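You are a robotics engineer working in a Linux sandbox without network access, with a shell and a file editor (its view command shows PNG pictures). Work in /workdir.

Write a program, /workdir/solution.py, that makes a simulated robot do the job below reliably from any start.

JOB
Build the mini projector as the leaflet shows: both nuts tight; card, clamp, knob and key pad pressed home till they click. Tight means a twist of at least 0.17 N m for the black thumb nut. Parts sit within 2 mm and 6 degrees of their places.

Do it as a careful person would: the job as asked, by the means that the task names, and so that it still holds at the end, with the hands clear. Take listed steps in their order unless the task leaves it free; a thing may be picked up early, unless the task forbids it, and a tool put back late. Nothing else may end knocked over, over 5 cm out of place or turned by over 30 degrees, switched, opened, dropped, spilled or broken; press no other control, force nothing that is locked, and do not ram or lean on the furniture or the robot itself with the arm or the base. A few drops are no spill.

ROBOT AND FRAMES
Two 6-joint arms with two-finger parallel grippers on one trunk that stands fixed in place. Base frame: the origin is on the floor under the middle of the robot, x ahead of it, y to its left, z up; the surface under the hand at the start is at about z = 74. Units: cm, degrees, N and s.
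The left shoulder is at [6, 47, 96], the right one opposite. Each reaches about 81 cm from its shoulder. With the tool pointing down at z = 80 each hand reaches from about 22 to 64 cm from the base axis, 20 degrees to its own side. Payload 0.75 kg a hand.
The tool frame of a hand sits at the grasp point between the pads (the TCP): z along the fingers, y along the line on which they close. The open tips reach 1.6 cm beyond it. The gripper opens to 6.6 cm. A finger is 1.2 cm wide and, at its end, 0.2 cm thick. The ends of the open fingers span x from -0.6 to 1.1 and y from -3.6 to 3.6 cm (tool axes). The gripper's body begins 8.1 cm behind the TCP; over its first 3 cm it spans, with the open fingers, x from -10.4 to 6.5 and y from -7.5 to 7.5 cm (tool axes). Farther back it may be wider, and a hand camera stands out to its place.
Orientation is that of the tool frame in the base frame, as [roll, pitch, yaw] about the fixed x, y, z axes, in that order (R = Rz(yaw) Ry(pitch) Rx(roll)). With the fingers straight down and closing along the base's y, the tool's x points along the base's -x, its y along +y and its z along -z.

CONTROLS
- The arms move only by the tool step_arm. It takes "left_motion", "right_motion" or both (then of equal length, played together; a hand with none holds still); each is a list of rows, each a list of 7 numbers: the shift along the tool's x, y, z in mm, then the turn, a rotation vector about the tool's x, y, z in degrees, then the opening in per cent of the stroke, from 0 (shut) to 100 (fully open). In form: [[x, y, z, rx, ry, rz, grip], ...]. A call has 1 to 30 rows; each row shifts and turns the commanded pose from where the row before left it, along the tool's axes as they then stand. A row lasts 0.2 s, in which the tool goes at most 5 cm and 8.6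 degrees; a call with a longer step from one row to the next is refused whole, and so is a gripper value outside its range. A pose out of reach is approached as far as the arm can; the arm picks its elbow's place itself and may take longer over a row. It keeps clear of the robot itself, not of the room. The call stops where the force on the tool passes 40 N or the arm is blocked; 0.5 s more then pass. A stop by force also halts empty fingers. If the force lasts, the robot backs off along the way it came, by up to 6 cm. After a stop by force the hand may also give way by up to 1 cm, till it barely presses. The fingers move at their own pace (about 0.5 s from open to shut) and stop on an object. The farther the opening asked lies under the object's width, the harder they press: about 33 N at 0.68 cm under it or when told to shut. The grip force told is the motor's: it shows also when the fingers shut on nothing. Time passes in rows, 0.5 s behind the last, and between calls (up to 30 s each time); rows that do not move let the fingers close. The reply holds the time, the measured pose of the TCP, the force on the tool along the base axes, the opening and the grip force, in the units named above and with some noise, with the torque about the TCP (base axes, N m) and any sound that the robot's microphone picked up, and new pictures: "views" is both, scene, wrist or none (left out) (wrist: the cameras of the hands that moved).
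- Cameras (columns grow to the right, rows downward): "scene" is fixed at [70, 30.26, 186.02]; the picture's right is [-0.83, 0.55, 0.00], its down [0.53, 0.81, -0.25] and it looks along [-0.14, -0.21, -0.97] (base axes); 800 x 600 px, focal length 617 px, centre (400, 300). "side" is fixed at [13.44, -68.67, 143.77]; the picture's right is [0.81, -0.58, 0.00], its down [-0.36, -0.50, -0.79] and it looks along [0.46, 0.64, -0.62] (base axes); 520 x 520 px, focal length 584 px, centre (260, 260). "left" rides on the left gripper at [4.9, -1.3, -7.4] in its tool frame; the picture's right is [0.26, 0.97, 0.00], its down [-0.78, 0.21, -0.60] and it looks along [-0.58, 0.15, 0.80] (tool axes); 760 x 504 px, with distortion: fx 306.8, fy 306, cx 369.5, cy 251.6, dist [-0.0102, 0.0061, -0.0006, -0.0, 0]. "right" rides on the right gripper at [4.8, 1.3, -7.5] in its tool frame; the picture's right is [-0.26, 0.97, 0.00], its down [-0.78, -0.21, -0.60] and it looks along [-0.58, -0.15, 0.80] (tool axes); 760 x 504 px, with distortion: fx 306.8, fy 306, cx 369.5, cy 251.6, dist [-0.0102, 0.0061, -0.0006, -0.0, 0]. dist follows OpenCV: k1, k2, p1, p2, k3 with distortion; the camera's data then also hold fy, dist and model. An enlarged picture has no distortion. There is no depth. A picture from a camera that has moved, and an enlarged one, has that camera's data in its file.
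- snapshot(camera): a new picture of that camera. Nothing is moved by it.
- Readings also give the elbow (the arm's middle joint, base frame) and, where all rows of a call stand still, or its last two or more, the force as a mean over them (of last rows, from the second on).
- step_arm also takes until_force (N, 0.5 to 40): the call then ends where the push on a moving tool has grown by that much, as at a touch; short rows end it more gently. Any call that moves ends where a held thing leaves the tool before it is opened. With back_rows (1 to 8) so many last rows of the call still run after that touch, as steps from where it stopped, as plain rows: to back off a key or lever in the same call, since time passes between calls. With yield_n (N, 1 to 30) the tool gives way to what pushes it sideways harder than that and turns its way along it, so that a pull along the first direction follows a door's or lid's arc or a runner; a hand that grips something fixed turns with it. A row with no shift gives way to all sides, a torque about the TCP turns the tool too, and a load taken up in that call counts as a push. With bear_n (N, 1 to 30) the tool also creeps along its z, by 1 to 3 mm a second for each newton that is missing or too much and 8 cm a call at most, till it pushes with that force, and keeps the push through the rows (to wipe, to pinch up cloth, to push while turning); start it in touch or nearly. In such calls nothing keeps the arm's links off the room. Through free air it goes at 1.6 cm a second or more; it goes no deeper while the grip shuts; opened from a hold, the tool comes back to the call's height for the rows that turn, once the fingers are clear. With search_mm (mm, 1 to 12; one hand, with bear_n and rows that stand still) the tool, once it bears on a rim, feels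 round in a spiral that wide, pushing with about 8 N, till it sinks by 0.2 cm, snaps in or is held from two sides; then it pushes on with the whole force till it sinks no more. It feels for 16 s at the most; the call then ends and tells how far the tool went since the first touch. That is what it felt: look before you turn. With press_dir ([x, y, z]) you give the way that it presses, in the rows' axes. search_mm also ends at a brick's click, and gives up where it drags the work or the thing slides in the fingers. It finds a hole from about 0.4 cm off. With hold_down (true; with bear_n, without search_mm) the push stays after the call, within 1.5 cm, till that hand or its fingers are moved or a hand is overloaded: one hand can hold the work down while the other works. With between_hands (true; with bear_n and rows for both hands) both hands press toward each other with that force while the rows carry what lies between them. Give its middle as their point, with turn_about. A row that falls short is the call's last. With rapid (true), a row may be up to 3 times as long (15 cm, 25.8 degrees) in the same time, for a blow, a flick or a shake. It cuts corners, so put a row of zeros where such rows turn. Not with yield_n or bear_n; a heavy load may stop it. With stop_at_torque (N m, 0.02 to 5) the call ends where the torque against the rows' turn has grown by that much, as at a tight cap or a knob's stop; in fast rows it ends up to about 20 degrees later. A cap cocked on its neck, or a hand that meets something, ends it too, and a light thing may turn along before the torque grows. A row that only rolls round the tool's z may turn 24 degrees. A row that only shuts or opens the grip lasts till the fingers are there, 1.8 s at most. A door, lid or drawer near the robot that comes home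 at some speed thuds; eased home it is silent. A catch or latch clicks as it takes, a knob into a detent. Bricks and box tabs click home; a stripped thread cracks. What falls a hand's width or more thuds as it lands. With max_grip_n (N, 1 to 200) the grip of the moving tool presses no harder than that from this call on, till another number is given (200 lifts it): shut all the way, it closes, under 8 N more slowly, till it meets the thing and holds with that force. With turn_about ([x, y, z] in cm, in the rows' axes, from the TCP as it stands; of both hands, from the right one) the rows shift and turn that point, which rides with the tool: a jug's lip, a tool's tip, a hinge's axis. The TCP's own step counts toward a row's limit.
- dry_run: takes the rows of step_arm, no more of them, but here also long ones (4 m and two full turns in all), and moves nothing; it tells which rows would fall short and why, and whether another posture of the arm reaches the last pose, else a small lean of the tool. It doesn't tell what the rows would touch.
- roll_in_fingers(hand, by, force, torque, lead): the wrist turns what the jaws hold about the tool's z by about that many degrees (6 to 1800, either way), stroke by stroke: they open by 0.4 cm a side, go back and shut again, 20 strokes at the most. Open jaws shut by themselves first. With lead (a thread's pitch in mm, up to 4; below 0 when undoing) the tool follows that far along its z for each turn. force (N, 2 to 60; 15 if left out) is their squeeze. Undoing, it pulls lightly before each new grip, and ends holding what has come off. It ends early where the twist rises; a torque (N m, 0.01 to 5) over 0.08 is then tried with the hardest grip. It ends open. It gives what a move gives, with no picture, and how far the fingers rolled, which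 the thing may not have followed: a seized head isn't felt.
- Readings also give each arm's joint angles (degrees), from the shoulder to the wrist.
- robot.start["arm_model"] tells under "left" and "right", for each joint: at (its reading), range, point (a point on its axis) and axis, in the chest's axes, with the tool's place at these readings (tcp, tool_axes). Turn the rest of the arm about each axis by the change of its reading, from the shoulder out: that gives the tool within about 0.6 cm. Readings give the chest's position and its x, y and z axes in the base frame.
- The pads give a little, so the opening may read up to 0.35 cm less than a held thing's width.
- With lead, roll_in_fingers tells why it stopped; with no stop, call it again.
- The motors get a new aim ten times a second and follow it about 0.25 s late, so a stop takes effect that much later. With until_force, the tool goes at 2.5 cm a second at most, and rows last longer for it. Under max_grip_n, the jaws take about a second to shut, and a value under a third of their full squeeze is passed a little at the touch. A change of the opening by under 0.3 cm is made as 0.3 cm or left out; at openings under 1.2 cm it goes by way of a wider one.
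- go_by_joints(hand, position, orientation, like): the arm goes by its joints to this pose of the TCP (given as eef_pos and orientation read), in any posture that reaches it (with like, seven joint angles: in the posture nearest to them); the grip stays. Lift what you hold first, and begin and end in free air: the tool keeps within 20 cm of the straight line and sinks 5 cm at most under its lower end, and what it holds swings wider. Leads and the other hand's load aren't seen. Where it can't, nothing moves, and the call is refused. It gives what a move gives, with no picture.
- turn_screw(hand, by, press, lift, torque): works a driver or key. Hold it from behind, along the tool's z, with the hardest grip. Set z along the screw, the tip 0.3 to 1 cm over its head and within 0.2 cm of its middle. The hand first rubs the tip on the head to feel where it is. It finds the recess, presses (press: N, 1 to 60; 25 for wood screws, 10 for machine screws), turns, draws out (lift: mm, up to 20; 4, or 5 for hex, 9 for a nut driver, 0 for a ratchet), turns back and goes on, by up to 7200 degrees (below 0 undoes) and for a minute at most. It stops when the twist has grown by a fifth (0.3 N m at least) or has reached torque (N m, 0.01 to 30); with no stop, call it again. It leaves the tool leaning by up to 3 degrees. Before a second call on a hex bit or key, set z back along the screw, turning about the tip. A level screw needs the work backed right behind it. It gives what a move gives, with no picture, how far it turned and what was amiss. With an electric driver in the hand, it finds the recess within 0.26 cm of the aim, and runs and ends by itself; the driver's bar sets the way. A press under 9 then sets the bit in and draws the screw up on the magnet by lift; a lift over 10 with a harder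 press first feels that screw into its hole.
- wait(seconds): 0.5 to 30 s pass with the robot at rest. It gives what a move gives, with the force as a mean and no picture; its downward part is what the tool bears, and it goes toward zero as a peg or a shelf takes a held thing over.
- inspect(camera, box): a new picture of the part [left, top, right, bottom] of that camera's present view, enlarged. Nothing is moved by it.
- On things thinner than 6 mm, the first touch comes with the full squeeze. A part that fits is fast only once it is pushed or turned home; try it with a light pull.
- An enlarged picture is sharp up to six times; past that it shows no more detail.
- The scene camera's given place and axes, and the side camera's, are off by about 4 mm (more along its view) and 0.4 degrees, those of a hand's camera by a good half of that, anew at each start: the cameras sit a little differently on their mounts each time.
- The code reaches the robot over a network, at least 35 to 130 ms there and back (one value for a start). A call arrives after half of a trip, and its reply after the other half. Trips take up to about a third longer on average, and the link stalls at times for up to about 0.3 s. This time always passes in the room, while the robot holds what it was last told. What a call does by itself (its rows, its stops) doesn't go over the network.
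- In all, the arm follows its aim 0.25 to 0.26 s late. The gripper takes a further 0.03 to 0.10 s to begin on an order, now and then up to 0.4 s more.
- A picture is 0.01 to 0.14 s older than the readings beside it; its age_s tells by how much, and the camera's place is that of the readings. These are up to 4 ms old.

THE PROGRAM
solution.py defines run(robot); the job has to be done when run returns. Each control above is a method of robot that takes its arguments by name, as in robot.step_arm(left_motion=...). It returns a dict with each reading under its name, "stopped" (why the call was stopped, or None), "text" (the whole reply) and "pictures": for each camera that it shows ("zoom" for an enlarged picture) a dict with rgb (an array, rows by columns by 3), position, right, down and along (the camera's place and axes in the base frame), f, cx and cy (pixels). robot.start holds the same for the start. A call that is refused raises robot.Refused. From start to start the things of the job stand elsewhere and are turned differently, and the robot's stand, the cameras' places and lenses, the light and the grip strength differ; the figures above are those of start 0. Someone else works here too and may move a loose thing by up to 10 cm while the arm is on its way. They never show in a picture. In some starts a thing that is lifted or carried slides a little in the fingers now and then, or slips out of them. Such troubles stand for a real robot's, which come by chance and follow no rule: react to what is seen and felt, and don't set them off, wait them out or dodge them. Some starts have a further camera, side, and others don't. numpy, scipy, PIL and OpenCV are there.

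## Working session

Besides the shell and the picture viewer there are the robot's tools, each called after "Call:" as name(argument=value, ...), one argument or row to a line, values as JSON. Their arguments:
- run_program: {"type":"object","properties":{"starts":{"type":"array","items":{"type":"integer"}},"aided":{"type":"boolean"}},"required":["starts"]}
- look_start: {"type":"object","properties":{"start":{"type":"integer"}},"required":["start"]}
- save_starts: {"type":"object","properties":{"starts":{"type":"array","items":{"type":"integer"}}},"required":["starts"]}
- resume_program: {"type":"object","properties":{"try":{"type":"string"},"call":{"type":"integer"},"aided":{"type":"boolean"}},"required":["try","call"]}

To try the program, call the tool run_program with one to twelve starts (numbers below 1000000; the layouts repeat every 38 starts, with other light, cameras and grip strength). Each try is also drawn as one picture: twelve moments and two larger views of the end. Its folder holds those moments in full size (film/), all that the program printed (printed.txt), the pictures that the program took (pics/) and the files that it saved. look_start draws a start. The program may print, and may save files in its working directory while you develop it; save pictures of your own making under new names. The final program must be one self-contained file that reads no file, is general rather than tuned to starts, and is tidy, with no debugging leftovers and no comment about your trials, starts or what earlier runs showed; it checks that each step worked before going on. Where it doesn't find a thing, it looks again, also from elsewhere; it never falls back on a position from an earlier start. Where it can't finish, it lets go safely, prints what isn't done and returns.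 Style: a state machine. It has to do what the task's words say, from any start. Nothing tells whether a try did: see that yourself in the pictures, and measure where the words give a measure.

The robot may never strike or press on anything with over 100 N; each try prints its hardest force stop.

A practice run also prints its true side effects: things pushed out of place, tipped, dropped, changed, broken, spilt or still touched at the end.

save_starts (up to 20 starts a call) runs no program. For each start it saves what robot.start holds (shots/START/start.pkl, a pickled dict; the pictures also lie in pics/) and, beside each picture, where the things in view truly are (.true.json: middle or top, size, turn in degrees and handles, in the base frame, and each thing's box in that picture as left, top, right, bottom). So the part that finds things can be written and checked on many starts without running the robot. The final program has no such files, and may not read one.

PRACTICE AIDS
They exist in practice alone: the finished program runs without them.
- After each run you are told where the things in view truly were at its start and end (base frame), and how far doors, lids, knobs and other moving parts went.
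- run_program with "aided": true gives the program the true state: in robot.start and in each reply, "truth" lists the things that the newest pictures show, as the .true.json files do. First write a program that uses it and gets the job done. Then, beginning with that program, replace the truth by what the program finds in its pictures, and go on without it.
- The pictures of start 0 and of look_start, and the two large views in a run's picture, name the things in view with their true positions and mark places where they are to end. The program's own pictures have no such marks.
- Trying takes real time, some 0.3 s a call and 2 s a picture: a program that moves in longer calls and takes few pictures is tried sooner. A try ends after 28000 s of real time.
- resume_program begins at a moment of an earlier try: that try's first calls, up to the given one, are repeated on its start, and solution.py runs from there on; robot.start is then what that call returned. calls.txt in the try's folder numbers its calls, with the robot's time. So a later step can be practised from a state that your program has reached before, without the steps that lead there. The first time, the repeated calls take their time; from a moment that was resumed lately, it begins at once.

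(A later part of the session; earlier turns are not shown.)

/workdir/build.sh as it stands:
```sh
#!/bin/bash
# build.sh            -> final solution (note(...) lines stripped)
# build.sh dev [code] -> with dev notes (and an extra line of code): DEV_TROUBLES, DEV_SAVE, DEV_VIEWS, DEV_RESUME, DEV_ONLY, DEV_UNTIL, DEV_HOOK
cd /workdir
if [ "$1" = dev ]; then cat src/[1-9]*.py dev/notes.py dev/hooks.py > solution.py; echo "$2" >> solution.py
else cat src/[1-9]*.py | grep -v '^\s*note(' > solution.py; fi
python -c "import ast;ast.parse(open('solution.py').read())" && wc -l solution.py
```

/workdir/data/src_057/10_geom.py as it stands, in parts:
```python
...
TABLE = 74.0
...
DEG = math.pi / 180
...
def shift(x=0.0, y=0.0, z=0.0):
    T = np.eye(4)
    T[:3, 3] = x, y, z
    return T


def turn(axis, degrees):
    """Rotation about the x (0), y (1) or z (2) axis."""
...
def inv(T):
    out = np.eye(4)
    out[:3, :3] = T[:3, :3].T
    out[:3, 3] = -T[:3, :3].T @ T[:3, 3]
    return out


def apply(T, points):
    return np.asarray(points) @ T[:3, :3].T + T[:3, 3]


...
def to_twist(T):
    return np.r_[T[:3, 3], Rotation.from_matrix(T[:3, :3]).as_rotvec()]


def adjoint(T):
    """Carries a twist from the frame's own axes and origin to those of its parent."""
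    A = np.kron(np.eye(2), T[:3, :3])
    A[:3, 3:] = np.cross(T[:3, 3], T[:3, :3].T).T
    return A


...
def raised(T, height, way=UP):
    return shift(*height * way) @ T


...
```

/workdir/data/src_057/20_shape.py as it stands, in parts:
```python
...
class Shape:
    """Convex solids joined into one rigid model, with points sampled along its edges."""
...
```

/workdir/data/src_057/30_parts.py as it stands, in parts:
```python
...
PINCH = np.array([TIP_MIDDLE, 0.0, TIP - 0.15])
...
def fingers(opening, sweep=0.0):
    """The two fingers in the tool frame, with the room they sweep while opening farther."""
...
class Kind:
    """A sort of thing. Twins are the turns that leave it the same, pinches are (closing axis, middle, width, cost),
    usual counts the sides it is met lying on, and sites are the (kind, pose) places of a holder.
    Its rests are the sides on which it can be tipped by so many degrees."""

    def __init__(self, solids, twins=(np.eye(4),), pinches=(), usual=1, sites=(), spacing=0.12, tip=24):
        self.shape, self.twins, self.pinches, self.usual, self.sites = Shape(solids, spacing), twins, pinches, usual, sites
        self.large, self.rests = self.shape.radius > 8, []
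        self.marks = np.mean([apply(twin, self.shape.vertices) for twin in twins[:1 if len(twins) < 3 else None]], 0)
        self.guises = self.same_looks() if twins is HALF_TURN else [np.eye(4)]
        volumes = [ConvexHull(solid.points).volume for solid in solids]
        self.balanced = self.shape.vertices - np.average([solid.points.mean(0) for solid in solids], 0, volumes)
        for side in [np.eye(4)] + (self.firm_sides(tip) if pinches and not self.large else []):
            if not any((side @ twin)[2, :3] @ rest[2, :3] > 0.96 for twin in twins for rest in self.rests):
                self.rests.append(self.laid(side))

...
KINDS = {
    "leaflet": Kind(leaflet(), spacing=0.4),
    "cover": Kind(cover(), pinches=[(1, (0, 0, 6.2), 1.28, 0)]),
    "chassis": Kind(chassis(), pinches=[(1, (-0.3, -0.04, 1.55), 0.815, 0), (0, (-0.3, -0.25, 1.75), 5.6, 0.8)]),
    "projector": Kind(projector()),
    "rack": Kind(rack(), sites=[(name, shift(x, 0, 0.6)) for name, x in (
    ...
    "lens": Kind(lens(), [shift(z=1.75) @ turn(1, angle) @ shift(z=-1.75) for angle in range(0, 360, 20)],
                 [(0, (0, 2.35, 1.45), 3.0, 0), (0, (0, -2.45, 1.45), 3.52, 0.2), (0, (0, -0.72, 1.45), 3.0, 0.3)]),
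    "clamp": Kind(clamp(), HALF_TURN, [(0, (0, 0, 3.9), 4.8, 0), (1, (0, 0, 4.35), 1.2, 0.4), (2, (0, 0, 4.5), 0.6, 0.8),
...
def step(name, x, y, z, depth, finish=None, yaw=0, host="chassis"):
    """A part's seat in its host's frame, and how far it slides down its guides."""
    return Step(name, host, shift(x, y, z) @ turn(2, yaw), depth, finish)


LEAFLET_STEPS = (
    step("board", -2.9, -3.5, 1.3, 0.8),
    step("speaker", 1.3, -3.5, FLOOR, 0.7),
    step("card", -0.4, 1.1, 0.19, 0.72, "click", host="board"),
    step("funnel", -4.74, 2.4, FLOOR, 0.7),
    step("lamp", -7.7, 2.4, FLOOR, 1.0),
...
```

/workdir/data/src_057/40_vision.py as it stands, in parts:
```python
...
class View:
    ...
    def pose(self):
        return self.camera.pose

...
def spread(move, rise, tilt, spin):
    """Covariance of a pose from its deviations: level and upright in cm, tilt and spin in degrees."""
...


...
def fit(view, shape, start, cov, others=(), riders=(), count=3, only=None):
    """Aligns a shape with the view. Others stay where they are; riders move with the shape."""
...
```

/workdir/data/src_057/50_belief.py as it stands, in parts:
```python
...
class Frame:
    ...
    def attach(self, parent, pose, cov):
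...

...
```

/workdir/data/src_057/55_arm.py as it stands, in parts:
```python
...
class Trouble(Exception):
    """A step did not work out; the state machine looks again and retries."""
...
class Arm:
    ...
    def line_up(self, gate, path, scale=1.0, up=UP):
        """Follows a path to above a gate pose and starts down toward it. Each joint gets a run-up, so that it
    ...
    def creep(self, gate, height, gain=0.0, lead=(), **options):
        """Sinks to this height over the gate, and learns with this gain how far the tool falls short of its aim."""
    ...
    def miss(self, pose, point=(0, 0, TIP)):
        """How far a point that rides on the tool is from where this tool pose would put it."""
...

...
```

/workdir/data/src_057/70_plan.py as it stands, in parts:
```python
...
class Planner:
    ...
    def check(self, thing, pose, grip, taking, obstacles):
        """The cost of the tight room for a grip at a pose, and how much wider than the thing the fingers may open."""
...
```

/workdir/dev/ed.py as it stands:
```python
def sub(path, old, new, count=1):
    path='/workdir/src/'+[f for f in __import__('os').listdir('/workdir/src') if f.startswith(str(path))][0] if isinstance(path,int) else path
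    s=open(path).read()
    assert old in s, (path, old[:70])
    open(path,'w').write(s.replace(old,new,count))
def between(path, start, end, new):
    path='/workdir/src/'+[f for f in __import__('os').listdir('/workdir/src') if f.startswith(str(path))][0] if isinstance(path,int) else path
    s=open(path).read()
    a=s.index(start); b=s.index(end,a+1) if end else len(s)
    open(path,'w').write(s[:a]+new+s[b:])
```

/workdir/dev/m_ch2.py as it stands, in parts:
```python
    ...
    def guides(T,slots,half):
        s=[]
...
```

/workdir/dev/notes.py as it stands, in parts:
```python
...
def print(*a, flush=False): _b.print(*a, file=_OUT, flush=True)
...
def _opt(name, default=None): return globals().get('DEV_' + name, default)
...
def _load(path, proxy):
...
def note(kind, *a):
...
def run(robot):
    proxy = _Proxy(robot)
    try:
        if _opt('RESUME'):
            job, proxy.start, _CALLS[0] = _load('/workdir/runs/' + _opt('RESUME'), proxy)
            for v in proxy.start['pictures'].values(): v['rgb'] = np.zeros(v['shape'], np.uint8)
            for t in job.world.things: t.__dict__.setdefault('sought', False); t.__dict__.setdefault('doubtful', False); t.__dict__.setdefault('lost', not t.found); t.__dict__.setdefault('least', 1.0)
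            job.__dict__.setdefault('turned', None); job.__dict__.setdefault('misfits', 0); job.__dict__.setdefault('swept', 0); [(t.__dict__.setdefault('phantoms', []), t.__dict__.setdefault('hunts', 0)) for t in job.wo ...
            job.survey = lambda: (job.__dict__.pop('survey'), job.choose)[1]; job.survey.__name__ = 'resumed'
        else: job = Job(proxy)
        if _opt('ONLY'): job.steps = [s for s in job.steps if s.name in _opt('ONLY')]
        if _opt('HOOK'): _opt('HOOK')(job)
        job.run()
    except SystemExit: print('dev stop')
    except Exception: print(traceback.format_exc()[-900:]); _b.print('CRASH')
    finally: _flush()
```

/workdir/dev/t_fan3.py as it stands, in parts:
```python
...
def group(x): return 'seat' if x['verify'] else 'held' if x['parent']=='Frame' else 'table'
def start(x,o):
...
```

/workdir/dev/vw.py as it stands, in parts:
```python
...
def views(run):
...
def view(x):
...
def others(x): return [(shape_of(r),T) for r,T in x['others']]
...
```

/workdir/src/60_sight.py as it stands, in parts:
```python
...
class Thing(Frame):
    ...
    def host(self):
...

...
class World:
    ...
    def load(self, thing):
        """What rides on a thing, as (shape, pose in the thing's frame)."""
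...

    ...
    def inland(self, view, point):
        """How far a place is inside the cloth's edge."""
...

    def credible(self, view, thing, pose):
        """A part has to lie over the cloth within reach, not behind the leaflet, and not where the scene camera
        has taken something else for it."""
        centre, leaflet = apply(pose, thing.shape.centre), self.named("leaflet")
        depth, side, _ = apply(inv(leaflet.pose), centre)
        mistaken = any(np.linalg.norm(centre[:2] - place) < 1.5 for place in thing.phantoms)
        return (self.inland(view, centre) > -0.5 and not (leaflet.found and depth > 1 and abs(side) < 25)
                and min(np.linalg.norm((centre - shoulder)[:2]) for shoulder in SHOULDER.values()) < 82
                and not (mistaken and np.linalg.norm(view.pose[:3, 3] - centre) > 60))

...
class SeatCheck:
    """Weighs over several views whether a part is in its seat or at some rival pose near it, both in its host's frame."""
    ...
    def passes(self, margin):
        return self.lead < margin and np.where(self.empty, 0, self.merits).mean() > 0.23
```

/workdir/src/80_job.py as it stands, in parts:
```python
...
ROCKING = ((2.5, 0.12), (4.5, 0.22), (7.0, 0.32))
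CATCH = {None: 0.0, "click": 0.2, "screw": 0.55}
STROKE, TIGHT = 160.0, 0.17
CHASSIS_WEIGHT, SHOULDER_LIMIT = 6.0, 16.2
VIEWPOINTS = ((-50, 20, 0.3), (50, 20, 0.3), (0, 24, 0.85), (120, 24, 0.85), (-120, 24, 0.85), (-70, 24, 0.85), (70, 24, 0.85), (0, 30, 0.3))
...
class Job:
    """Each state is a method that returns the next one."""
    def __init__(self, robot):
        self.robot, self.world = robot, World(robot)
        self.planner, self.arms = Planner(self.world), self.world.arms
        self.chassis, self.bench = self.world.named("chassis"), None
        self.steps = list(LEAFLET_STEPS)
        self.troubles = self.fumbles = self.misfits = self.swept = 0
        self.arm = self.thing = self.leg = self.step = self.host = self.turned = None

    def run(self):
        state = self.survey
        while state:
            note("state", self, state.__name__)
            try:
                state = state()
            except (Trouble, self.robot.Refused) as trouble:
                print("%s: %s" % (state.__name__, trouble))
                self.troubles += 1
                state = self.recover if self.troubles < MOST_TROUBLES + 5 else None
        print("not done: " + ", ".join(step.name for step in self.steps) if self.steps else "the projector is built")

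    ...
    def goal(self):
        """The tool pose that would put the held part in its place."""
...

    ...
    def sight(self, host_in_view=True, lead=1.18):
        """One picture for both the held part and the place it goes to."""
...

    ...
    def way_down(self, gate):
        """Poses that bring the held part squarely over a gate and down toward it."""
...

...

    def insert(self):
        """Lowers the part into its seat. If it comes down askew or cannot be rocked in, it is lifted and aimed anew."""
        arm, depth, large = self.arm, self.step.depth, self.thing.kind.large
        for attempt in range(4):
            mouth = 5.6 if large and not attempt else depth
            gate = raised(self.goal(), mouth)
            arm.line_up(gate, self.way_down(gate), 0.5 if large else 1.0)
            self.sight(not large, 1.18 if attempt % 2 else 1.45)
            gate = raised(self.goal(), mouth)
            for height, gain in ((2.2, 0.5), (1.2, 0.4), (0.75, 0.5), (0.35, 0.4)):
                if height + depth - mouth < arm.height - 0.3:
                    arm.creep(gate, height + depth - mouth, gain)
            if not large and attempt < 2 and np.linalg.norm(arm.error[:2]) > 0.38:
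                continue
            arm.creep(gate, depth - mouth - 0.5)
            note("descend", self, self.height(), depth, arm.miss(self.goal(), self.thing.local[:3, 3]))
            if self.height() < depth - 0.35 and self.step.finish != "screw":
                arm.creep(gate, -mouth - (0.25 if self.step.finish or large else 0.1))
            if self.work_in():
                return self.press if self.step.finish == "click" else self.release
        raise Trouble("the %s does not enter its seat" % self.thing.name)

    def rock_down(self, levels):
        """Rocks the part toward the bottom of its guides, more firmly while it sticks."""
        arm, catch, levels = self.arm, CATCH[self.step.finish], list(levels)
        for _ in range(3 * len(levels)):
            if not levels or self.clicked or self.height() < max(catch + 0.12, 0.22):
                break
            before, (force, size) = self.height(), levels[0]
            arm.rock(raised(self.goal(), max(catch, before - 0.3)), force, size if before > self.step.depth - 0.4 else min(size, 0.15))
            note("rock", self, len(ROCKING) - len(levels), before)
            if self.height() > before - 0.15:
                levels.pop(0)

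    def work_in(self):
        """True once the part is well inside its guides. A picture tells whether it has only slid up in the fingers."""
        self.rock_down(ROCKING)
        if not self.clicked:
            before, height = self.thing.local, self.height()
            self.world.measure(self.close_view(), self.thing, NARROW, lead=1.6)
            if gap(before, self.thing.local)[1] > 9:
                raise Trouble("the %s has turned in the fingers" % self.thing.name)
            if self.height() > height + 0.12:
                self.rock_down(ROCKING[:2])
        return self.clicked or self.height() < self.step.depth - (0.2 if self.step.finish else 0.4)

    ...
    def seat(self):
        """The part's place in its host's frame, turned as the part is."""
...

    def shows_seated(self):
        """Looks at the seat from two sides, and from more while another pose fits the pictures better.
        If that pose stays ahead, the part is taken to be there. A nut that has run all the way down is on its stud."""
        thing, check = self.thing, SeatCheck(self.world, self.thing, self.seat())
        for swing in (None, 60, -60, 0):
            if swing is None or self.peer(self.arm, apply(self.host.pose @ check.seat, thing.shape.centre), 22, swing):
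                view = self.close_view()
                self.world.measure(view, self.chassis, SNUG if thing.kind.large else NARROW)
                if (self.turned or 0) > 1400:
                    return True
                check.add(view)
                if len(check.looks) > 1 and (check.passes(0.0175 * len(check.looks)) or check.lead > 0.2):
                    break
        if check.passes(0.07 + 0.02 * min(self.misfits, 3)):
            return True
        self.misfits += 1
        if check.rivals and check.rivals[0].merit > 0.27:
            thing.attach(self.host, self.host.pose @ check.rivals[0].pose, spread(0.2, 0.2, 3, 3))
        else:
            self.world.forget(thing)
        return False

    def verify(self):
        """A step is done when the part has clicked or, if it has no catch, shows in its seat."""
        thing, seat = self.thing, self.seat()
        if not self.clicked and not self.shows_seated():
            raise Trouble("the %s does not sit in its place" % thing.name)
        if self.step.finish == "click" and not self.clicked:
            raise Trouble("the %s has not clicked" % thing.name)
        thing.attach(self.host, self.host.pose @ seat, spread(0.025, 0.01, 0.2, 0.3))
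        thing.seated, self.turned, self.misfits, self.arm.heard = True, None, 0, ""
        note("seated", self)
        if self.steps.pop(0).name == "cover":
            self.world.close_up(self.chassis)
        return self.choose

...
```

```bash
cd /workdir/dev && sed -n 1,30p t_held.py; sed -n 1,25p t_seat3.py
```

```text
from vw import *
import sys,glob
def tool_of(x):
    c=[(np.linalg.norm(T[:3,3]-x['camera'][:3,3]),r,T) for r,T in x['others'] if isinstance(r,tuple)]
    _,r,T=min(c,key=lambda e:e[0]); return r[1],T
rows=[]
for f in sorted(glob.glob('/workdir/runs/04[0246]_*/views.pkl')):
    run=f.split('/')[-2]
    for n,x in views(run).items():
        if x['parent']=='Frame' and 'rivals' not in x:
            sh=KINDS[x['name']].shape; op,T=tool_of(x); v=view(x); o=others(x)
            L=inv(x['fit'])@T
            touch=max(sh.distance(apply(L,[(TIP_MIDDLE+a,s*op/2,z) for a in(-.25,0,.25) for z in (TIP,TIP-.4)]),3) for s in (1,-1))
            d=offset(sh,x['pose'],x['fit'])
            rows.append((run,n,x['name'],x['merit'],touch,novelty(v,sh,x['fit'],o),np.linalg.norm(d[:3]),np.linalg.norm(d[3:])/DEG))
pickle.dump(rows,open('/tmp/held.pkl','wb'))
for name in dict.fromkeys(r[2] for r in rows):
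    a=np.array([r[3:] for r in rows if r[2]==name])
    print('%-13s n%4d merit'%(name,len(a)),np.percentile(a[:,0],[0,5,50]).round(2),'touch',np.percentile(a[:,1],[50,95,99,100]).round(2),'nov',np.percentile(a[:,2],[0,2,10,50]).round(2),'jump',np.percentile(a[:,3],[50,95,100]).round(2))
for r in rows:
    if r[4]>.2 or r[5]<.2 or r[6]>.6: print(r[0],r[1],r[2],np.round(r[3:],2))
from t_seat import *
exec(open('t_seat2.py').read().split('for k,(run')[0].split('import *')[1])
for k,(run,name,res,xs) in enumerate(pickle.load(open('/workdir/data/seatseqs.pkl','rb'))):
    if k%2!=int(sys.argv[1]): continue
    kind=KINDS[name]; sh=kind.shape; LL=[(view(x),others(x),host_of(x),riders(x)) for x in xs]
    loc=inv(LL[0][2])@xs[0]['pose']
    seat=min((s.seat@tw for s in LEAFLET_STEPS if s.name==name for tw in kind.twins),key=lambda T:gap(T,loc)[0]+gap(T,loc)[1]/20)
    t=xs[-1]['truth'] or []; c=[a for a in t if 'chassis' in a['name']]; me=[a for a in t if TN[name] in a['name']]; e='9.9'
    if c and me:
        C=shift(*c[0]['centre'][:2],TABLE)@turn(2,c[0]['yaw']); a=min(me,key=lambda a:np.linalg.norm(apply(inv(C),a['centre'])-apply(seat,sh.centre)))
        e='%.2f t%d'%(np.linalg.norm(apply(inv(C),a['centre'])-apply(seat,sh.centre)),a['tilt'])
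    sn=[];looks=[];rivals=[];txt=''
    for L in LL:
        looks.append(L)
        P=L[2]@seat; foot=adjoint(shift(*-apply(P,sh.centre))@P)
        play=spread(0.04,0.03,0.8,0.8)+foot@spread(0,0,0 if kind.large else 1.5,0)@foot.T
        sn.append(tight(L,kind,seat,play).merit)
        for free in (spread(.3,.5,8,8),)+((spread(.3,.5,16,8),) if not kind.large else ()):
            lo=tight(L,kind,seat,free)
            if lo.cov is not None: rivals.append((0,inv(L[2])@lo.pose,lo.cov))
        new=[]
        for _,local,cov in rivals:
            if kind.alike(local,seat,.12): continue
            for M in looks:
                f=tight(M,kind,local,1.5*cov+spread(.05,.05,1,1))
```

```bash
cd /workdir/dev && export OMP_NUM_THREADS=1 OPENBLAS_NUM_THREADS=1 && cat vw.py && cat > t_pivot.py <<'E'
from vw import *
import sys,glob,re
def tool_of(x):
    c=[(np.linalg.norm(T[:3,3]-x['camera'][:3,3]),r,T) for r,T in x['others'] if isinstance(r,tuple)]
    _,r,T=min(c,key=lambda e:e[0]); return r[1],T
name=sys.argv[1]
for f in sorted(glob.glob('/workdir/runs/0[56]*_*/views.pkl')):
    run=f.split('/')[-2]; L=open(f[:-9]+'log.txt').read().split('\n'); V=None; last=None
    for i,l in enumerate(L):
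        m=re.match(r'   (DOWN h |ROCK\d h [\d.-]+ -> )([\d.-]+)',l)
        if m: last=(i,l.split()[0],m.group(2))
        m=re.match(r'   see #(\d+) %s'%name,l)
        if m and last and i-last[0]<=2 and last[1]!='DOWN':
            V=V or views(run); x=V[int(m.group(1))]; sh=KINDS[name].shape; op,T=tool_of(x); v=view(x); o=others(x); P=T@shift(*PINCH)
            pivot=adjoint(shift(*-apply(x['pose'],sh.centre))@P); move,spin=.1,6
            free=pivot@np.diag(np.square([move,move/3,move,spin*DEG/3,spin*DEG,spin*DEG/3]))@pivot.T
            out=[]
            for a in (0,-32,-16,16,32):
                F=fit(v,sh,P@turn(1,a)@inv(P)@x['pose'],1.5*x['doubt']+free,o)
                tw=to_twist(inv(P)@F.pose@inv(x['pose'])@P)[4]/DEG
                out.append('%.2f/%+3.0f'%(F.merit,tw))
            print(run,m.group(1),last[1:],'was %.2f'%x['merit'],' '.join(out),flush=True)
E
python t_pivot.py nut 2>&1 | cut -c1-150
```

```text
from dbg import *
def shape_of(r): return KINDS[r].shape if r in KINDS else jaws(r[1]) if isinstance(r,tuple) else globals()[r]
def views(run):
    out={}
    for x in pickle.load(open(('/workdir/runs/%s/views.pkl'%run) if '/' not in run else run,'rb')): out[x['n']]=x
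    return out
def view(x):
    return View(dict(rgb=cv2.imdecode(x['jpg'],1),f=x['f'],cx=x['centre'][0]+.5,cy=x['centre'][1]+.5),types.SimpleNamespace(pose=x['camera']))
def others(x): return [(shape_of(r),T) for r,T in x['others']]
def riders(x): return [(shape_of(r),T) for r,T in x['riders']]
def save(ims,c=2):
    ims=list(ims)
    while len(ims)%c: ims.append(np.zeros_like(ims[0]))
    cv2.imwrite('/tmp/a.png',np.vstack([np.hstack(ims[i:i+c]) for i in range(0,len(ims),c)])[...,::-1])
050_start213 192 ('ROCK0', '0.57') was 0.33 0.36/ +4 0.40/-31 0.34/ +4 0.34/ +4 0.31/ +5
050_start215 174 ('ROCK0', '0.39') was 0.39 0.43/ +6 0.39/-29 0.40/ +5 0.43/ +6 0.39/ +7
050_start215 197 ('ROCK0', '0.34') was 0.46 0.48/ +2 0.45/-36 0.45/ +2 0.47/ +3 0.42/ +3
050_start216 180 ('ROCK0', '0.46') was 0.46 0.44/ +0 0.41/-28 0.45/ -0 0.46/ +0 0.38/ +2
050_start216 199 ('ROCK1', '0.44') was 0.39 0.44/ +5 0.38/-32 0.42/ +5 0.44/ +6 0.40/ +6
050_start217 175 ('ROCK0', '0.39') was 0.43 0.43/ +3 0.42/-34 0.42/ +3 0.45/ +3 0.41/ +3
050_start218 202 ('ROCK2', '0.60') was 0.32 0.47/+14 0.20/-31 0.45/+13 0.50/+13 0.47/+16
050_start218 226 ('ROCK1', '0.46') was 0.47 0.52/ +5 0.43/-28 0.48/ +4 0.51/ +5 0.48/ +5
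050_start219 197 ('ROCK0', '0.38') was 0.46 0.48/ +2 0.42/-32 0.42/ +1 0.47/ +2 0.42/ +2
050_start220 205 ('ROCK0', '0.61') was 0.26 0.30/ +1 0.28/-32 0.30/ -1 0.30/ +1 0.25/ +5
050_start221 175 ('ROCK0', '0.39') was 0.50 0.50/ +2 0.43/-27 0.49/ +2 0.49/ +2 0.45/ +2
050_start221 194 ('ROCK0', '0.41') was 0.43 0.45/ +2 0.42/-31 0.43/-22 0.45/ +3 0.42/ +4
050_start222 199 ('ROCK0', '0.50') was 0.46 0.52/ +3 0.42/-26 0.51/ +3 0.52/ +3 0.48/ +3
050_start223 211 ('ROCK1', '0.45') was 0.43 0.48/ +4 0.43/-32 0.46/ +3 0.47/ +4 0.43/ +4
050_start224 201 ('ROCK0', '0.42') was 0.46 0.48/ +3 0.43/-27 0.48/ +2 0.50/ +4 0.46/ +4
053_start220 223 ('ROCK0', '0.25') was 0.42 0.43/ +2 0.36/-30 0.42/ +2 0.42/ +2 0.38/ +3
053_start220 238 ('ROCK0', '0.32') was 0.38 0.41/ +4 0.38/-28 0.39/ +3 0.40/ +4 0.37/ +4
053_start224 198 ('ROCK0', '0.34') was 0.40 0.45/ +2 0.42/-29 0.43/ +2 0.44/ +2 0.40/ +2
053_start224 219 ('ROCK0', '0.56') was 0.42 0.47/ +4 0.44/-28 0.46/ +4 0.49/ +4 0.43/ +5
054_start225 215 ('ROCK0', '0.44') was 0.50 0.44/ +1 0.46/-35 0.49/ +0 0.45/ +1 0.39/ +2
054_start226 208 ('ROCK0', '0.41') was 0.46 0.49/ +2 0.43/-31 0.47/ +2 0.47/ +3 0.44/ +3
054_start226 230 ('ROCK0', '0.42') was 0.46 0.49/ +1 0.43/-29 0.46/ +1 0.49/ +2 0.44/ +2
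054_start227 219 ('ROCK0', '0.45') was 0.41 0.44/ +2 0.41/-36 0.42/ +2 0.42/ +3 0.38/ +3
054_start228 213 ('ROCK0', '0.40') was 0.45 0.48/ +1 0.46/-26 0.45/ +1 0.46/ +1 0.43/ +2
054_start228 228 ('ROCK0', '0.44') was 0.42 0.44/ +2 0.40/-31 0.40/ +2 0.42/ +2 0.40/ +2
054_start230 224 ('ROCK0', '0.41') was 0.45 0.51/ +6 0.41/-36 0.48/ +6 0.50/ +6 0.47/ +6
054_start231 183 ('ROCK0', '0.39') was 0.41 0.45/ +3 0.36/-30 0.42/ +3 0.48/ +4 0.44/ +4
054_start232 195 ('ROCK0', '0.41') was 0.45 0.45/ +1 0.42/-25 0.44/ +1 0.44/ +2 0.41/ +2
054_start233 198 ('ROCK0', '0.40') was 0.42 0.43/ +2 0.41/-30 0.43/ +1 0.43/ +2 0.39/ +2
054_start234 212 ('ROCK0', '0.43') was 0.45 0.45/ +2 0.37/-27 0.45/ +2 0.45/ +3 0.39/ +3
054_start235 240 ('ROCK0', '0.47') was 0.44 0.49/ +1 0.45/-34 0.47/ +1 0.47/ +2 0.45/ +2
054_start236 195 ('ROCK0', '0.45') was 0.43 0.45/ +2 0.39/-30 0.44/ +1 0.44/ +2 0.40/ +2
054_start236 216 ('ROCK0', '0.40') was 0.48 0.48/ +1 0.41/-29 0.45/ +2 0.46/ +1 0.41/ +2
056_start237 200 ('ROCK0', '0.39') was 0.45 0.50/ +2 0.42/-27 0.46/ +2 0.47/ +2 0.45/ +3
056_start237 221 ('ROCK0', '0.50') was 0.41 0.45/ +5 0.44/-30 0.43/ +5 0.45/ +5 0.42/ +6
056_start238 207 ('ROCK0', '0.45') was 0.45 0.48/ +0 0.38/-27 0.45/ +0 0.45/ +1 0.40/ +2
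056_start238 228 ('ROCK0', '0.37') was 0.44 0.46/ +2 0.39/-28 0.44/ +2 0.45/ +2 0.41/ +3
064_start306 228 ('ROCK0', '0.35') was 0.42 0.44/ +6 0.39/-39 0.42/ +6 0.45/ +7 0.43/ +7
064_start310 235 ('ROCK0', '0.33') was 0.41 0.44/ +3 0.42/-34 0.43/ +2 0.44/ +3 0.39/ +3
064_start318 208 ('ROCK0', '0.38') was 0.45 0.47/ +5 0.43/-30 0.49/ +2 0.48/ +4 0.41/ +7
064_start318 223 ('ROCK2', '0.61') was 0.39 0.53/+12 0.37/-36 0.52/+12 0.55/+13 0.53/+13
064_start318 233 ('ROCK2', '0.22') was 0.36 0.39/-12 0.47/-35 0.40/-14 0.39/ -6 0.29/+19
064_start356 243 ('ROCK2', '0.91') was 0.46 0.48/ -1 0.45/-27 0.44/ -1 0.47/ -0 0.43/ -0
064_start367 203 ('ROCK0', '0.37') was 0.38 0.42/ +6 0.40/-32 0.40/ +6 0.42/ +7 0.39/ +7
064_start372 239 ('ROCK2', '0.69') was 0.43 0.41/ -3 0.43/-30 0.41/ -3 0.39/ -2 0.35/ -2
064_start374 222 ('ROCK2', '0.87') was 0.42 0.46/ +9 0.40/-29 0.41/ +9 0.46/ +9 0.42/+10
064_start381 204 ('ROCK0', '0.39') was 0.39 0.44/ +4 0.43/-30 0.43/ +3 0.44/ +4 0.41/ +4
```

```bash
cd /workdir && for r in 064_start356 064_start374; do grep -A12 -B8 "ROCK2" runs/$r/log.txt | grep -A30 -B12 " nut " | grep -v "see #" | cut -c1-150 | tail -16; echo; done; python - <<'E'
import glob,re
for f in sorted(glob.glob('/workdir/runs/0[4-6]*_start*/log.txt')):
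    L=open(f).read().split('\n'); seq=None
    for l in L:
        if l.startswith('INSERT'): seq=[]
        elif seq is not None and l.startswith('   servo'): seq.append(l[9:])
        elif seq is not None and l.startswith('   DOWN'):
            if len(seq)>2: print(f.split('/')[-2],' | '.join(seq),l[:30])
            seq=None
E
```

```text
INSERT t=1112 cpu=163 c656
   servo [-0.8 -1.1 -2.7]
   servo [-0.7 2.1 8.4] [-2.0 2.3 4.4] [-3.2 1.9 -4.2]
   DOWN h 0.92 of 1.00 xy[-3.3 2.1] F[0 -3 11] RIM
   ROCK0 h 0.92 -> 0.92 xy[-2.8 1.8] F[0 -3 7] 
   ROCK1 h 0.92 -> 0.92 xy[-2.1 2.0] F[0 -1 12] 
   ROCK2 h 0.92 -> 0.91 xy[-1.6 1.9] F[0 -1 14] 
   servo [-0.7 -0.8 -1.2]
   servo [-1.3 0.2 -0.5] [0.4 0.7 1.2] [-0.0 -0.2 -1.4]
   DOWN h 0.63 of 1.00 xy[-0.1 -0.2] F[1 0 0] 
RELEASE t=1135 cpu=164 c671
SCREW t=1136 cpu=164 c672
   servo [1.2 -0.3 -0.5]
   stroke 318.90 twist 0.06 z 82.23 q6 159 open 2.05 f 33.1 F[-2 -5 5] [0.16 -0.01 2.12] 

INSERT t=1126 cpu=121 c642
   servo [-0.0 1.3 0.0]
   servo [2.4 2.2 -0.5] [1.4 1.5 0.3] [1.4 1.2 -4.9]
   DOWN h 1.00 of 1.00 xy[1.5 1.4] F[-2 2 12] RIM
   ROCK0 h 1.00 -> 0.98 xy[1.2 1.3] F[-1 -0 8] 
   ROCK1 h 0.98 -> 0.97 xy[1.0 1.3] F[-1 -0 12] 
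   ROCK2 h 0.97 -> 0.87 xy[2.4 1.3] F[-1 -0 14] 
   servo [-1.5 -1.6 0.3]
   servo [-0.2 -0.9 0.2] [-0.4 0.0 -0.4] [-0.0 -0.0 0.7]
   DOWN h 0.43 of 1.00 xy[0.0 -0.0] F[1 2 4] 
RELEASE t=1150 cpu=122 c657
SCREW t=1151 cpu=122 c658
   TRUTH c661 black thumb nut [47.8 19.9 74.6] -> [41.7 15.8 81.2] tilt 0 yaw 131.0
   stroke 319.29 twist 0.05 z 82.02 q6 -159 open 2.04 f 32.7 F[-1 1 0] [0.41 0.03 2.01] 

053_start220 [1.0 -0.4 1.9] | [4.5 -1.8 3.1] [3.3 -2.6 2.3] [-4.1 0.4 -2.2] | [0.2 -0.3 1.4] [0.5 0.3 1.3] [-0.9 1.0 -1.0]    DOWN h 0.30 of 0.70 xy[-0.9
054_start226 [4.4 -1.8 7.0] | [5.2 -1.1 4.7] [4.1 -1.2 4.0] [-2.9 1.3 -0.1] | [0.2 0.6 -0.3] [0.1 0.5 0.5] [-0.4 0.2 -2.9]    DOWN h 0.49 of 0.70 xy[-0.5
054_start226 [-5.9 3.3 -15.4] | [0.0 6.0 -2.3] [2.5 3.7 0.8] [1.4 3.8 -2.5] | [-1.6 -5.1 7.0] [-3.4 -5.4 2.9] [-2.1 -3.2 -0.7] | [-0.9 -4.4 4.1] [0.6 -2.2 2.5] [0.1 -0.7 0.9]    DOWN h 1.01 of 1.60 xy[0.3 
064_start367 [-0.2 -0.3 1.1] | [5.8 0.8 1.7] [3.9 -0.6 1.7] [-4.0 0.9 -2.9] | [1.6 0.7 -0.8] [0.4 0.3 -0.3] [-0.2 0.0 0.7]    DOWN h 0.43 of 1.00 xy[-0.3
```

```bash
cd /workdir/dev && cp -r ../src ../data/src_064 && python - <<'E'
from ed import *
between(80,'    def insert(self):','    def rock_down(self, levels):','''    def hover(self, mouth, lead):
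        """Brings the part to just over the mouth of its seat, and anew if the arm comes down askew. Returns the gate pose."""
        arm, depth, large = self.arm, self.step.depth, self.thing.kind.large
        for askew in (0.18, 0.3, 0.0):
            gate = raised(self.goal(), mouth)
            arm.line_up(gate, self.way_down(gate), 0.5 if large else 1.0)
            self.sight(not large, lead)
            gate = raised(self.goal(), mouth)
            for height, gain in ((2.2, 0.5), (1.2, 0.4), (0.75, 0.5), (0.35, 0.4)):
                if height + depth - mouth < arm.height - 0.3:
                    arm.creep(gate, height + depth - mouth, gain)
            if large or np.linalg.norm(arm.error[:2]) < askew:
                break
        return gate

    def insert(self):
        """Lowers the part into its seat. If it cannot be rocked in, it is lifted and aimed anew."""
        arm, depth, large = self.arm, self.step.depth, self.thing.kind.large
        for attempt in range(4):
            mouth = 5.6 if large and not attempt else depth
            gate = self.hover(mouth, 1.18 if attempt % 2 else 1.45)
            arm.creep(gate, depth - mouth - 0.5)
            note("descend", self, self.height(), depth, arm.miss(self.goal(), self.thing.local[:3, 3]))
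            if self.height() < depth - 0.35 and self.step.finish != "screw":
                arm.creep(gate, -mouth - (0.25 if self.step.finish or large else 0.1))
            if self.work_in():
                return self.press if self.step.finish == "click" else self.release
        raise Trouble("the %s does not enter its seat" % self.thing.name)

''')
sub(80,'''        """True once the part is well inside its guides. A picture tells whether it has only slid up in the fingers."""
        self.rock_down(ROCKING)
''','''        """True once the part is well inside its guides. A picture tells whether it has only slid up in the fingers.
        A nut is not rocked hard, as that would tip it off its stud."""
        levels = ROCKING[:2] if self.step.finish == "screw" else ROCKING
        self.rock_down(levels)
''')
sub(80,'''            if self.height() > height + 0.12:
                self.rock_down(ROCKING[:2])
        return self.clicked or self.height() < self.step.depth - (0.2 if self.step.finish else 0.4)''','''            if self.height() > height + 0.07:
                self.rock_down(levels[:-1])
        return self.clicked or self.height() < self.step.depth - ENTRY[self.step.finish]''')
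sub(80,'''CATCH = {None: 0.0, "click": 0.2, "screw": 0.55}
''','''CATCH = {None: 0.0, "click": 0.2, "screw": 0.55}
ENTRY = {None: 0.4, "click": 0.2, "screw": 0.32}
''')
sub(60,'''        return self.lead < margin and''','''        return self.lead < margin * self.thing.kind.leeway and''')
sub(30,'''    Its rests are the sides on which it can be tipped by so many degrees."""

    def __init__(self, solids, twins=(np.eye(4),), pinches=(), usual=1, sites=(), spacing=0.12, tip=24):
        self.shape, self.twins, self.pinches, self.usual, self.sites = Shape(solids, spacing), twins, pinches, usual, sites
        self.large, self.rests = self.shape.radius > 8, []''','''    Its rests are the sides on which it can be tipped by so many degrees. Leeway scales the doubt that its seat check allows."""

    def __init__(self, solids, twins=(np.eye(4),), pinches=(), usual=1, sites=(), spacing=0.12, tip=24, leeway=1.0):
        self.shape, self.twins, self.pinches, self.usual, self.sites = Shape(solids, spacing), twins, pinches, usual, sites
        self.large, self.rests, self.leeway = self.shape.radius > 8, [], leeway''')
sub(30,'''(0, (0, -0.72, 1.45), 3.0, 0.3)]),''','''(0, (0, -0.72, 1.45), 3.0, 0.3)], leeway=0.25),''')
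sub(60,'''    def credible(self, view, thing, pose):
        """A part has to lie over the cloth within reach, not behind the leaflet, and not where the scene camera
        has taken something else for it."""''','''    def borne(self, shape, pose):
        """Whether a shape at this pose is down on the table, or has its middle over the base of another thing."""
        centre = apply(pose, shape.centre)
        return apply(pose, shape.vertices)[:, 2].min() < TABLE + 1 or any(
            (np.abs(apply(inv(t.pose), centre)) < t.shape.solids[0].points.max(0) + 0.3)[:2].all()
            for t in self.things if t.found and not t.parent and (t.kind.large or t.kind.sites))

    def credible(self, view, thing, pose):
        """A part has to be borne over the cloth within reach, not behind the leaflet, and not where the scene camera
        has taken something else for it."""''')
sub(60,'''        return (self.inland(view, centre) > -0.5 and not (leaflet''','''        return (self.inland(view, centre) > -0.5 and self.borne(thing.shape, pose) and not (leaflet''')
sub(80,'''        print("not done: " + ", ".join(step.name for step in self.steps) if self.steps else "the projector is built")''',
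'''        undone = self.sprung + [step.name for step in self.steps]
        print("not done: " + ", ".join(undone) if undone else "the projector is built")''')
sub(80,'''        self.steps = list(LEAFLET_STEPS)
''','''        self.steps, self.sprung = list(LEAFLET_STEPS), []
''')
sub(80,'''        thing.attach(self.host, self.host.pose @ seat, spread(0.025, 0.01, 0.2, 0.3))
''','''        if self.step.finish != "click" and "pop" in self.arm.heard:
            self.sprung.append("a catch that sprang open at the " + thing.name)
        thing.attach(self.host, self.host.pose @ seat, spread(0.025, 0.01, 0.2, 0.3))
''')
E
cd .. && sed -i "s/job.__dict__.setdefault('turned', None);/job.__dict__.setdefault('turned', None); job.__dict__.setdefault('sprung', []);/" dev/notes.py && cat dev/hooks.py | head -60; grep -n "pop" runs/064_start306/log.txt | cut -c1-200; python - <<'E'
import pickle,re,collections,glob
c=collections.Counter()
for f in glob.glob('/workdir/runs/064_*/log.pkl'):
    for _,n,k,r in pickle.load(open(f,'rb')):
        for m in re.findall(r'\w*pop\w*',r['text']): c[m]+=1
print(c)
E
```

```text
def drop_hook(names, patience=7, share=1.0):
    def hook(job):
        rng = np.random.default_rng(int(job.robot.start['left_eef_pos'][0] * 100)); S = dict(armed=False, done=set(), since=0, left=len(job.steps))
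        play0, carry0, choose0 = Arm.play, Job.carry, Job.choose
        def play(arm, rows, **o):
            if S['armed']:
                S['armed'] = False; rows = rows[:30]; k = int(rng.integers(0, max(1, len(rows) - 1)))
                rows = [list(r) for r in rows[:k + 2]]
                for r in rows[k:]: r[6] = min(100, r[6] + 45)
                play0(arm, rows); print('   DROPPED %s row %d at %s' % (job.thing.name, k, _f(job.thing.centre, 0)))
                arm.aim, arm.adrift = forward(arm.hand, arm.joints.read), True
                job.world.forget(job.thing); arm.grip = min(6.6, arm.grip + 2.5)
                raise Trouble('the held thing left the tool (test)')
            return play0(arm, rows, **o)
        def carry(j):
            if j.step and j.thing.name in names and len(j.steps) not in S['done']:
                S['done'].add(len(j.steps)); S['armed'] = rng.random() < share
            return carry0(j)
        def choose(j):
            if S['left'] != len(j.steps): S['left'], S['since'] = len(j.steps), j.troubles
            if j.steps and j.troubles - S['since'] > patience and not j.holding:
                name = j.steps.pop(0).name; print('GAVE UP ' + name); j.turned = None
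                if name == 'board': j.steps = [s for s in j.steps if s.name != 'card']
                if name == 'cover': j.steps = []
                lost = [t for t in j.world.things if t.name == name and not t.seated]
                t = min(lost, key=lambda t: t.known); t.seated, t.doubtful, t.sought = True, False, False
                S['left'], S['since'] = len(j.steps), j.troubles
            return choose0(j)
        Arm.play, Job.carry, Job.choose = play, carry, choose
    return hook
SMALL = ('board', 'speaker', 'card', 'funnel', 'lamp', 'orange plate', 'white plate', 'blue plate', 'fan', 'mirror', 'lens', 'clamp', 'nut', 'keypad', 'knob')
def reverify(job):
    job.steps.insert(0, job.step); job.thing.seated = False
    job.survey = lambda: (job.__dict__.pop('survey'), job.verify)[1]; job.survey.__name__ = 'resumed'
677:   TEXT c628 heard: pop | stopped in row 16 (left hand): the torque grew by the amount asked; the commanded pose is now the measured one
Counter({'pop': 2})
```

```bash
cd /workdir && python - <<'E'
s=open('dev/notes.py').read()
s=s.replace("""            job, proxy.start, _CALLS[0] = _load('/workdir/runs/' + _opt('RESUME'), proxy)
""","""            choices = _opt('RESUME') if isinstance(_opt('RESUME'), list) else [_opt('RESUME')]
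            loaded = [(_load('/workdir/runs/' + c.split(':')[0], proxy), c.split(':')[1:]) for c in choices]
            (job, proxy.start, _CALLS[0]), hooks = min(loaded, key=lambda e: abs(max(x.reply['clock'] for x in e[0][0].arms.values()) - robot.start['clock']) + sum(np.abs(np.subtract(x.reply[h + '_eef_pos'], robot.start[h + '_eef_pos'])).sum() for h, x in e[0][0].arms.items() if h + '_eef_pos' in robot.start))
""")
s=s.replace("""        else: job = Job(proxy)
""","""            for h in hooks: globals()[h](job)
        else: job = Job(proxy)
""")
open('dev/notes.py','w').write(s)
E
./build.sh dev "DEV_TROUBLES=20; DEV_SAVE=1; DEV_VIEWS=1; DEV_RESUME=['064_start372/s485.pkl:reverify','064_start306/s422.pkl:reverify','064_start318/s611.pkl','064_start318/s676.pkl','064_start356/s642.pkl']"; ls runs/064_start356/s6*.pkl; grep -n "^CHOOSE\|plan nut" runs/064_start356/log.txt | tail -12
```

```text
3146 solution.py
runs/064_start356/s644.pkl
runs/064_start356/s67.pkl
502:CHOOSE t=787 cpu=142 c445
526:CHOOSE t=818 cpu=145 c465
547:CHOOSE t=836 cpu=148 c480
563:CHOOSE t=882 cpu=151 c501
595:CHOOSE t=927 cpu=153 c528
626:CHOOSE t=972 cpu=159 c558
627:   plan nut right w2.2 lean0->(43,-9)0
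677:CHOOSE t=1096 cpu=162 c644
678:   plan nut right w2.2 lean0->(29,5)0
736:CHOOSE t=1236 cpu=166 c739
766:CHOOSE t=1271 cpu=168 c764
796:CHOOSE t=1307 cpu=170 c790
```

```bash
cd /workdir && ./build.sh dev "DEV_TROUBLES=20; DEV_SAVE=1; DEV_VIEWS=1; DEV_RESUME=['064_start372/s485.pkl:reverify','064_start306/s422.pkl:reverify','064_start318/s611.pkl','064_start318/s676.pkl','064_start356/s644.pkl']"
```

```text
3146 solution.py
```

Call:
resume_program(
  try="064_start372",
  call=485,
  aided=true,
)

```text
start 372: the program ran to its end; ended at 1557 s after 394 calls; force stops 0; side effects: none; picture: runs/065_start372/film.png
truly, at the start (base frame, cm): projector chassis middle [43.4, -0.2, 77.5], turned -92.0 degrees; finned lamp block middle [52.3, 14.0, 76.2], turned 89.0 degrees; reflector funnel middle [31.1, -0.3, 76.2], turned 137.0 degrees; grooved lens plate middle [50.5, 35.2, 76.8], turned -79.0 degrees; orange heat filter middle [52.0, 27.4, 76.8], turned -79.0 degrees; blue picture panel middle [49.8, 39.2, 76.8], turned -79.0 degrees; grooved lens plate middle [52.7, 23.4, 76.8], turned -79.0 degrees; green framed mirror middle [51.3, 31.3, 76.8], turned -79.0 degrees; cooling fan middle [61.5, 7.1, 76.0], turned 50.0 degrees; green main board middle [62.0, 26.0, 75.0], turned -70.0 degrees; speaker middle [67.9, 34.8, 75.1], turned 151.0 degrees; projector lens middle [57.3, -4.7, 75.8], turned -85.0 degrees; white projector cover middle [54.9, -23.4, 77.4], turned -95.0 degrees; red driver card middle [32.3, 15.7, 75.8], turned -52.0 degrees; yellow lens clamp middle [55.4, 4.5, 74.6], turned 40.0 degrees; black thumb nut middle [37.8, -25.6, 74.6], turned 148.0 degrees
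truly, at the end (base frame, cm): projector chassis middle [33.4, 0.6, 77.5], turned -97.0 degrees; finned lamp block middle [36.6, 8.0, 77.0], turned -96.0 degrees; reflector funnel middle [36.3, 5.1, 77.0], turned -97.0 degrees; grooved lens plate middle [36.0, 2.7, 77.0], turned -97.0 degrees; orange heat filter middle [35.9, 1.3, 77.0], turned -97.0 degrees; blue picture panel middle [35.7, -0.1, 77.0], turned 83.0 degrees; grooved lens plate middle [35.6, -1.5, 77.0], turned -96.0 degrees; green framed mirror middle [35.1, -5.4, 77.0], turned 129.0 degrees; cooling fan middle [30.8, 7.5, 76.8], turned -97.0 degrees; green main board middle [30.2, 3.9, 76.3], turned -96.0 degrees; speaker middle [29.8, -0.3, 75.9], turned 83.0 degrees; projector lens middle [28.1, -4.6, 77.4], turned -96.0 degrees; white projector cover middle [33.3, 0.7, 79.0], turned -97.0 degrees; red driver card middle [31.4, 4.1, 76.8], turned 84.0 degrees; yellow lens clamp middle [30.6, -4.9, 77.2], turned -96.0 degrees; black thumb nut middle [37.4, -8.2, 80.6], turned 128.0 degrees
```

```bash
cd /workdir && ls runs | tail -3 && grep -v "^   servo\|see #.*chassis\|see #.*projector" runs/065_start372/log.txt | head -60 | cut -c1-160; grep "SEATED\|^[a-z_]*:\|built\|not done" runs/065_start372/log.txt | cut -c1-150
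```

```text
064_start374
064_start381
065_start372
RESUMED t=896 cpu=0 c485
VERIFY t=896 cpu=0 c485
   VERIFY #2 lens snug 0.45 loose 0.47 lead +0.026 [-0.9 -0.9 0.9] [-5.2 2.8 1.3] bare 0.07
   VERIFY #4 lens snug 0.45 loose 0.47 lead +0.024 [-0.9 -1.0 1.0] [-5.3 2.7 1.2] bare 0.09
   VERIFY #6 lens snug 0.41 loose 0.46 lead +0.024 [0.0 -1.5 2.3] [-4.8 1.6 1.0] bare 0.13
   VERIFY #8 lens snug 0.45 loose 0.46 lead +0.018 [0.3 -1.1 1.8] [-2.6 1.1 1.1] bare 0.10
verify: the lens does not sit in its place
RECOVER t=912 cpu=10 c492
CHOOSE t=917 cpu=10 c494
   plan lens right w3.5 lean3->(29,-5)0
APPROACH t=917 cpu=10 c494
   see #10 lens 0.47 d=[-1.2 -0.3 -0.5] [1.7 1.7 -0.3] err [-3 -1 -2]
GRASP t=923 cpu=11 c497
   see #12 lens 0.49 d=[0.0 0.1 0.0] [1.5 -0.3 -0.2] err [-3 -0 -2]
   grip 3.44 of 3.52 f=27.6
LIFT t=930 cpu=11 c502
CARRY t=932 cpu=11 c503
   see #13 lens 0.38 d=[0.5 0.2 0.8] [0.6 -0.9 0.0] err [-3 0 -1]
INSERT t=933 cpu=11 c505
   see #15 lens 0.40 d=[-0.2 0.0 -0.4] [0.2 0.4 0.0] err [-2 0 -2]
   DOWN h 0.19 of 0.80 xy[0.4 0.8] F[-1 -1 1] 
   see #17 lens 0.39 d=[-0.2 0.1 -0.7] [0.2 0.3 -0.0] err [-2 -0 -2]
RELEASE t=941 cpu=12 c512
VERIFY t=945 cpu=12 c515
   VERIFY #19 lens snug 0.43 loose 0.48 lead +0.000 [-0.0 0.2 -1.1] [0.2 -0.6 0.1] bare 0.09
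   VERIFY #21 lens snug 0.40 loose 0.44 lead +0.000 [-0.1 0.3 -1.3] [0.6 -0.2 0.2] bare 0.10
   SEATED lens [0.0 -1.1 0.2]
CHOOSE t=949 cpu=13 c518
   plan clamp left w4.8 lean25->(48,6)25 + right w4.8 lean45->(32,-32)45 + right w4.8 lean90->(32,-6)0
APPROACH t=959 cpu=14 c520
   see #22 clamp 0.53 d=[0.1 0.2 -0.6] [-0.1 0.1 -0.2] err [-3 0 -1]
   turns clamp [0.53 0.35 0.34 0.39]
GRASP t=968 cpu=15 c524
   see #23 clamp 0.56 d=[0.3 -0.3 -0.2] [0.1 0.0 -0.0] err [-3 0 -0]
   grip 4.72 of 4.80 f=27.3
LIFT t=975 cpu=15 c529
CARRY t=978 cpu=15 c530
   see #24 clamp 0.42 d=[0.2 -2.2 -0.8] [0.9 -1.0 0.7] err [-2 -2 -1]
SET_DOWN t=980 cpu=15 c533
RELEASE t=985 cpu=15 c536
CHOOSE t=990 cpu=15 c538
   plan clamp right w4.8 lean38->(32,-36)52 + right w4.8 lean90->(32,-6)0
APPROACH t=1000 cpu=16 c540
   TRUTH c543 yellow lens clamp [55.4 4.5 74.6] -> [48.0 3.9 74.6] tilt 90 yaw -1.0
   see #25 clamp 0.49 d=[-0.2 1.6 -0.3] [0.9 -0.1 -0.6] err [-2 -0 -0]
   turns clamp [0.50 0.37 0.28 0.37]
GRASP t=1009 cpu=17 c544
   see #26 clamp 0.51 d=[-0.2 0.2 -0.6] [0.5 -0.3 -0.1] err [-2 -0 -1]
   grip 4.72 of 4.80 f=26.8
LIFT t=1017 cpu=17 c549
CARRY t=1019 cpu=17 c550
   see #27 clamp 0.56 d=[-0.1 0.2 -0.2] [0.4 0.5 0.1] err [-2 -1 -1]
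SET_DOWN t=1027 cpu=17 c554
RELEASE t=1032 cpu=17 c557
CHOOSE t=1036 cpu=17 c559
   plan clamp right w4.8 lean0->(32,-6)0
APPROACH t=1036 cpu=17 c559
   TRUTH c561 yellow lens clamp [48.0 3.9 74.6] -> [32.1 -36.0 76.4] tilt 0 yaw -151.0
   see #28 clamp 0.59 d=[-0.8 0.1 -0.5] [-0.0 -0.1 -0.5] err [-2 -1 -0]
   turns clamp [0.59 0.00]
verify: the lens does not sit in its place
   SEATED lens [0.0 -1.1 0.2]
   SEATED clamp [0.0 -0.0 2.0] OFF
   SEATED cover [-0.0 0.0 -0.5]
   SEATED nut [-0.3 -0.1 -1.0]
   SEATED nut [166.3 99.0 -1.0] OFF
the projector is built
```

```bash
cd /workdir/dev && python - <<'E'
from ed import *
sub(60,'''        return self.lead < margin * self.thing.kind.leeway and''','''        return self.lead < margin and''')
sub(80,'''        thing, check = self.thing, SeatCheck(self.world, self.thing, self.seat())
''','''        thing, check, leeway = self.thing, SeatCheck(self.world, self.thing, self.seat()), self.thing.kind.leeway
''')
sub(80,'check.passes(0.0175 * len(check.looks))','check.passes(leeway * len(check.looks) / 4)')
sub(80,'check.passes(0.07 + 0.02 * min(self.misfits, 3))','check.passes(leeway + 0.02 * min(self.misfits, 3))')
sub(30,'leeway=1.0','leeway=0.07')
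sub(30,'leeway=0.25','leeway=0.007')
sub(30,'''    Its rests are the sides on which it can be tipped by so many degrees. Leeway scales the doubt that its seat check allows."""''',
'''    Its rests are the sides on which it can be tipped by so many degrees. Leeway is the merit by which,
    through glare and reflections, a wrong pose may beat its seat in a picture."""''')
E
cd .. && ./build.sh dev "DEV_TROUBLES=20; DEV_SAVE=1; DEV_VIEWS=1; DEV_RESUME=['064_start372/s485.pkl:reverify','064_start306/s422.pkl:reverify','064_start318/s611.pkl','064_start318/s676.pkl','064_start356/s644.pkl']"
```

```text
3147 solution.py
```

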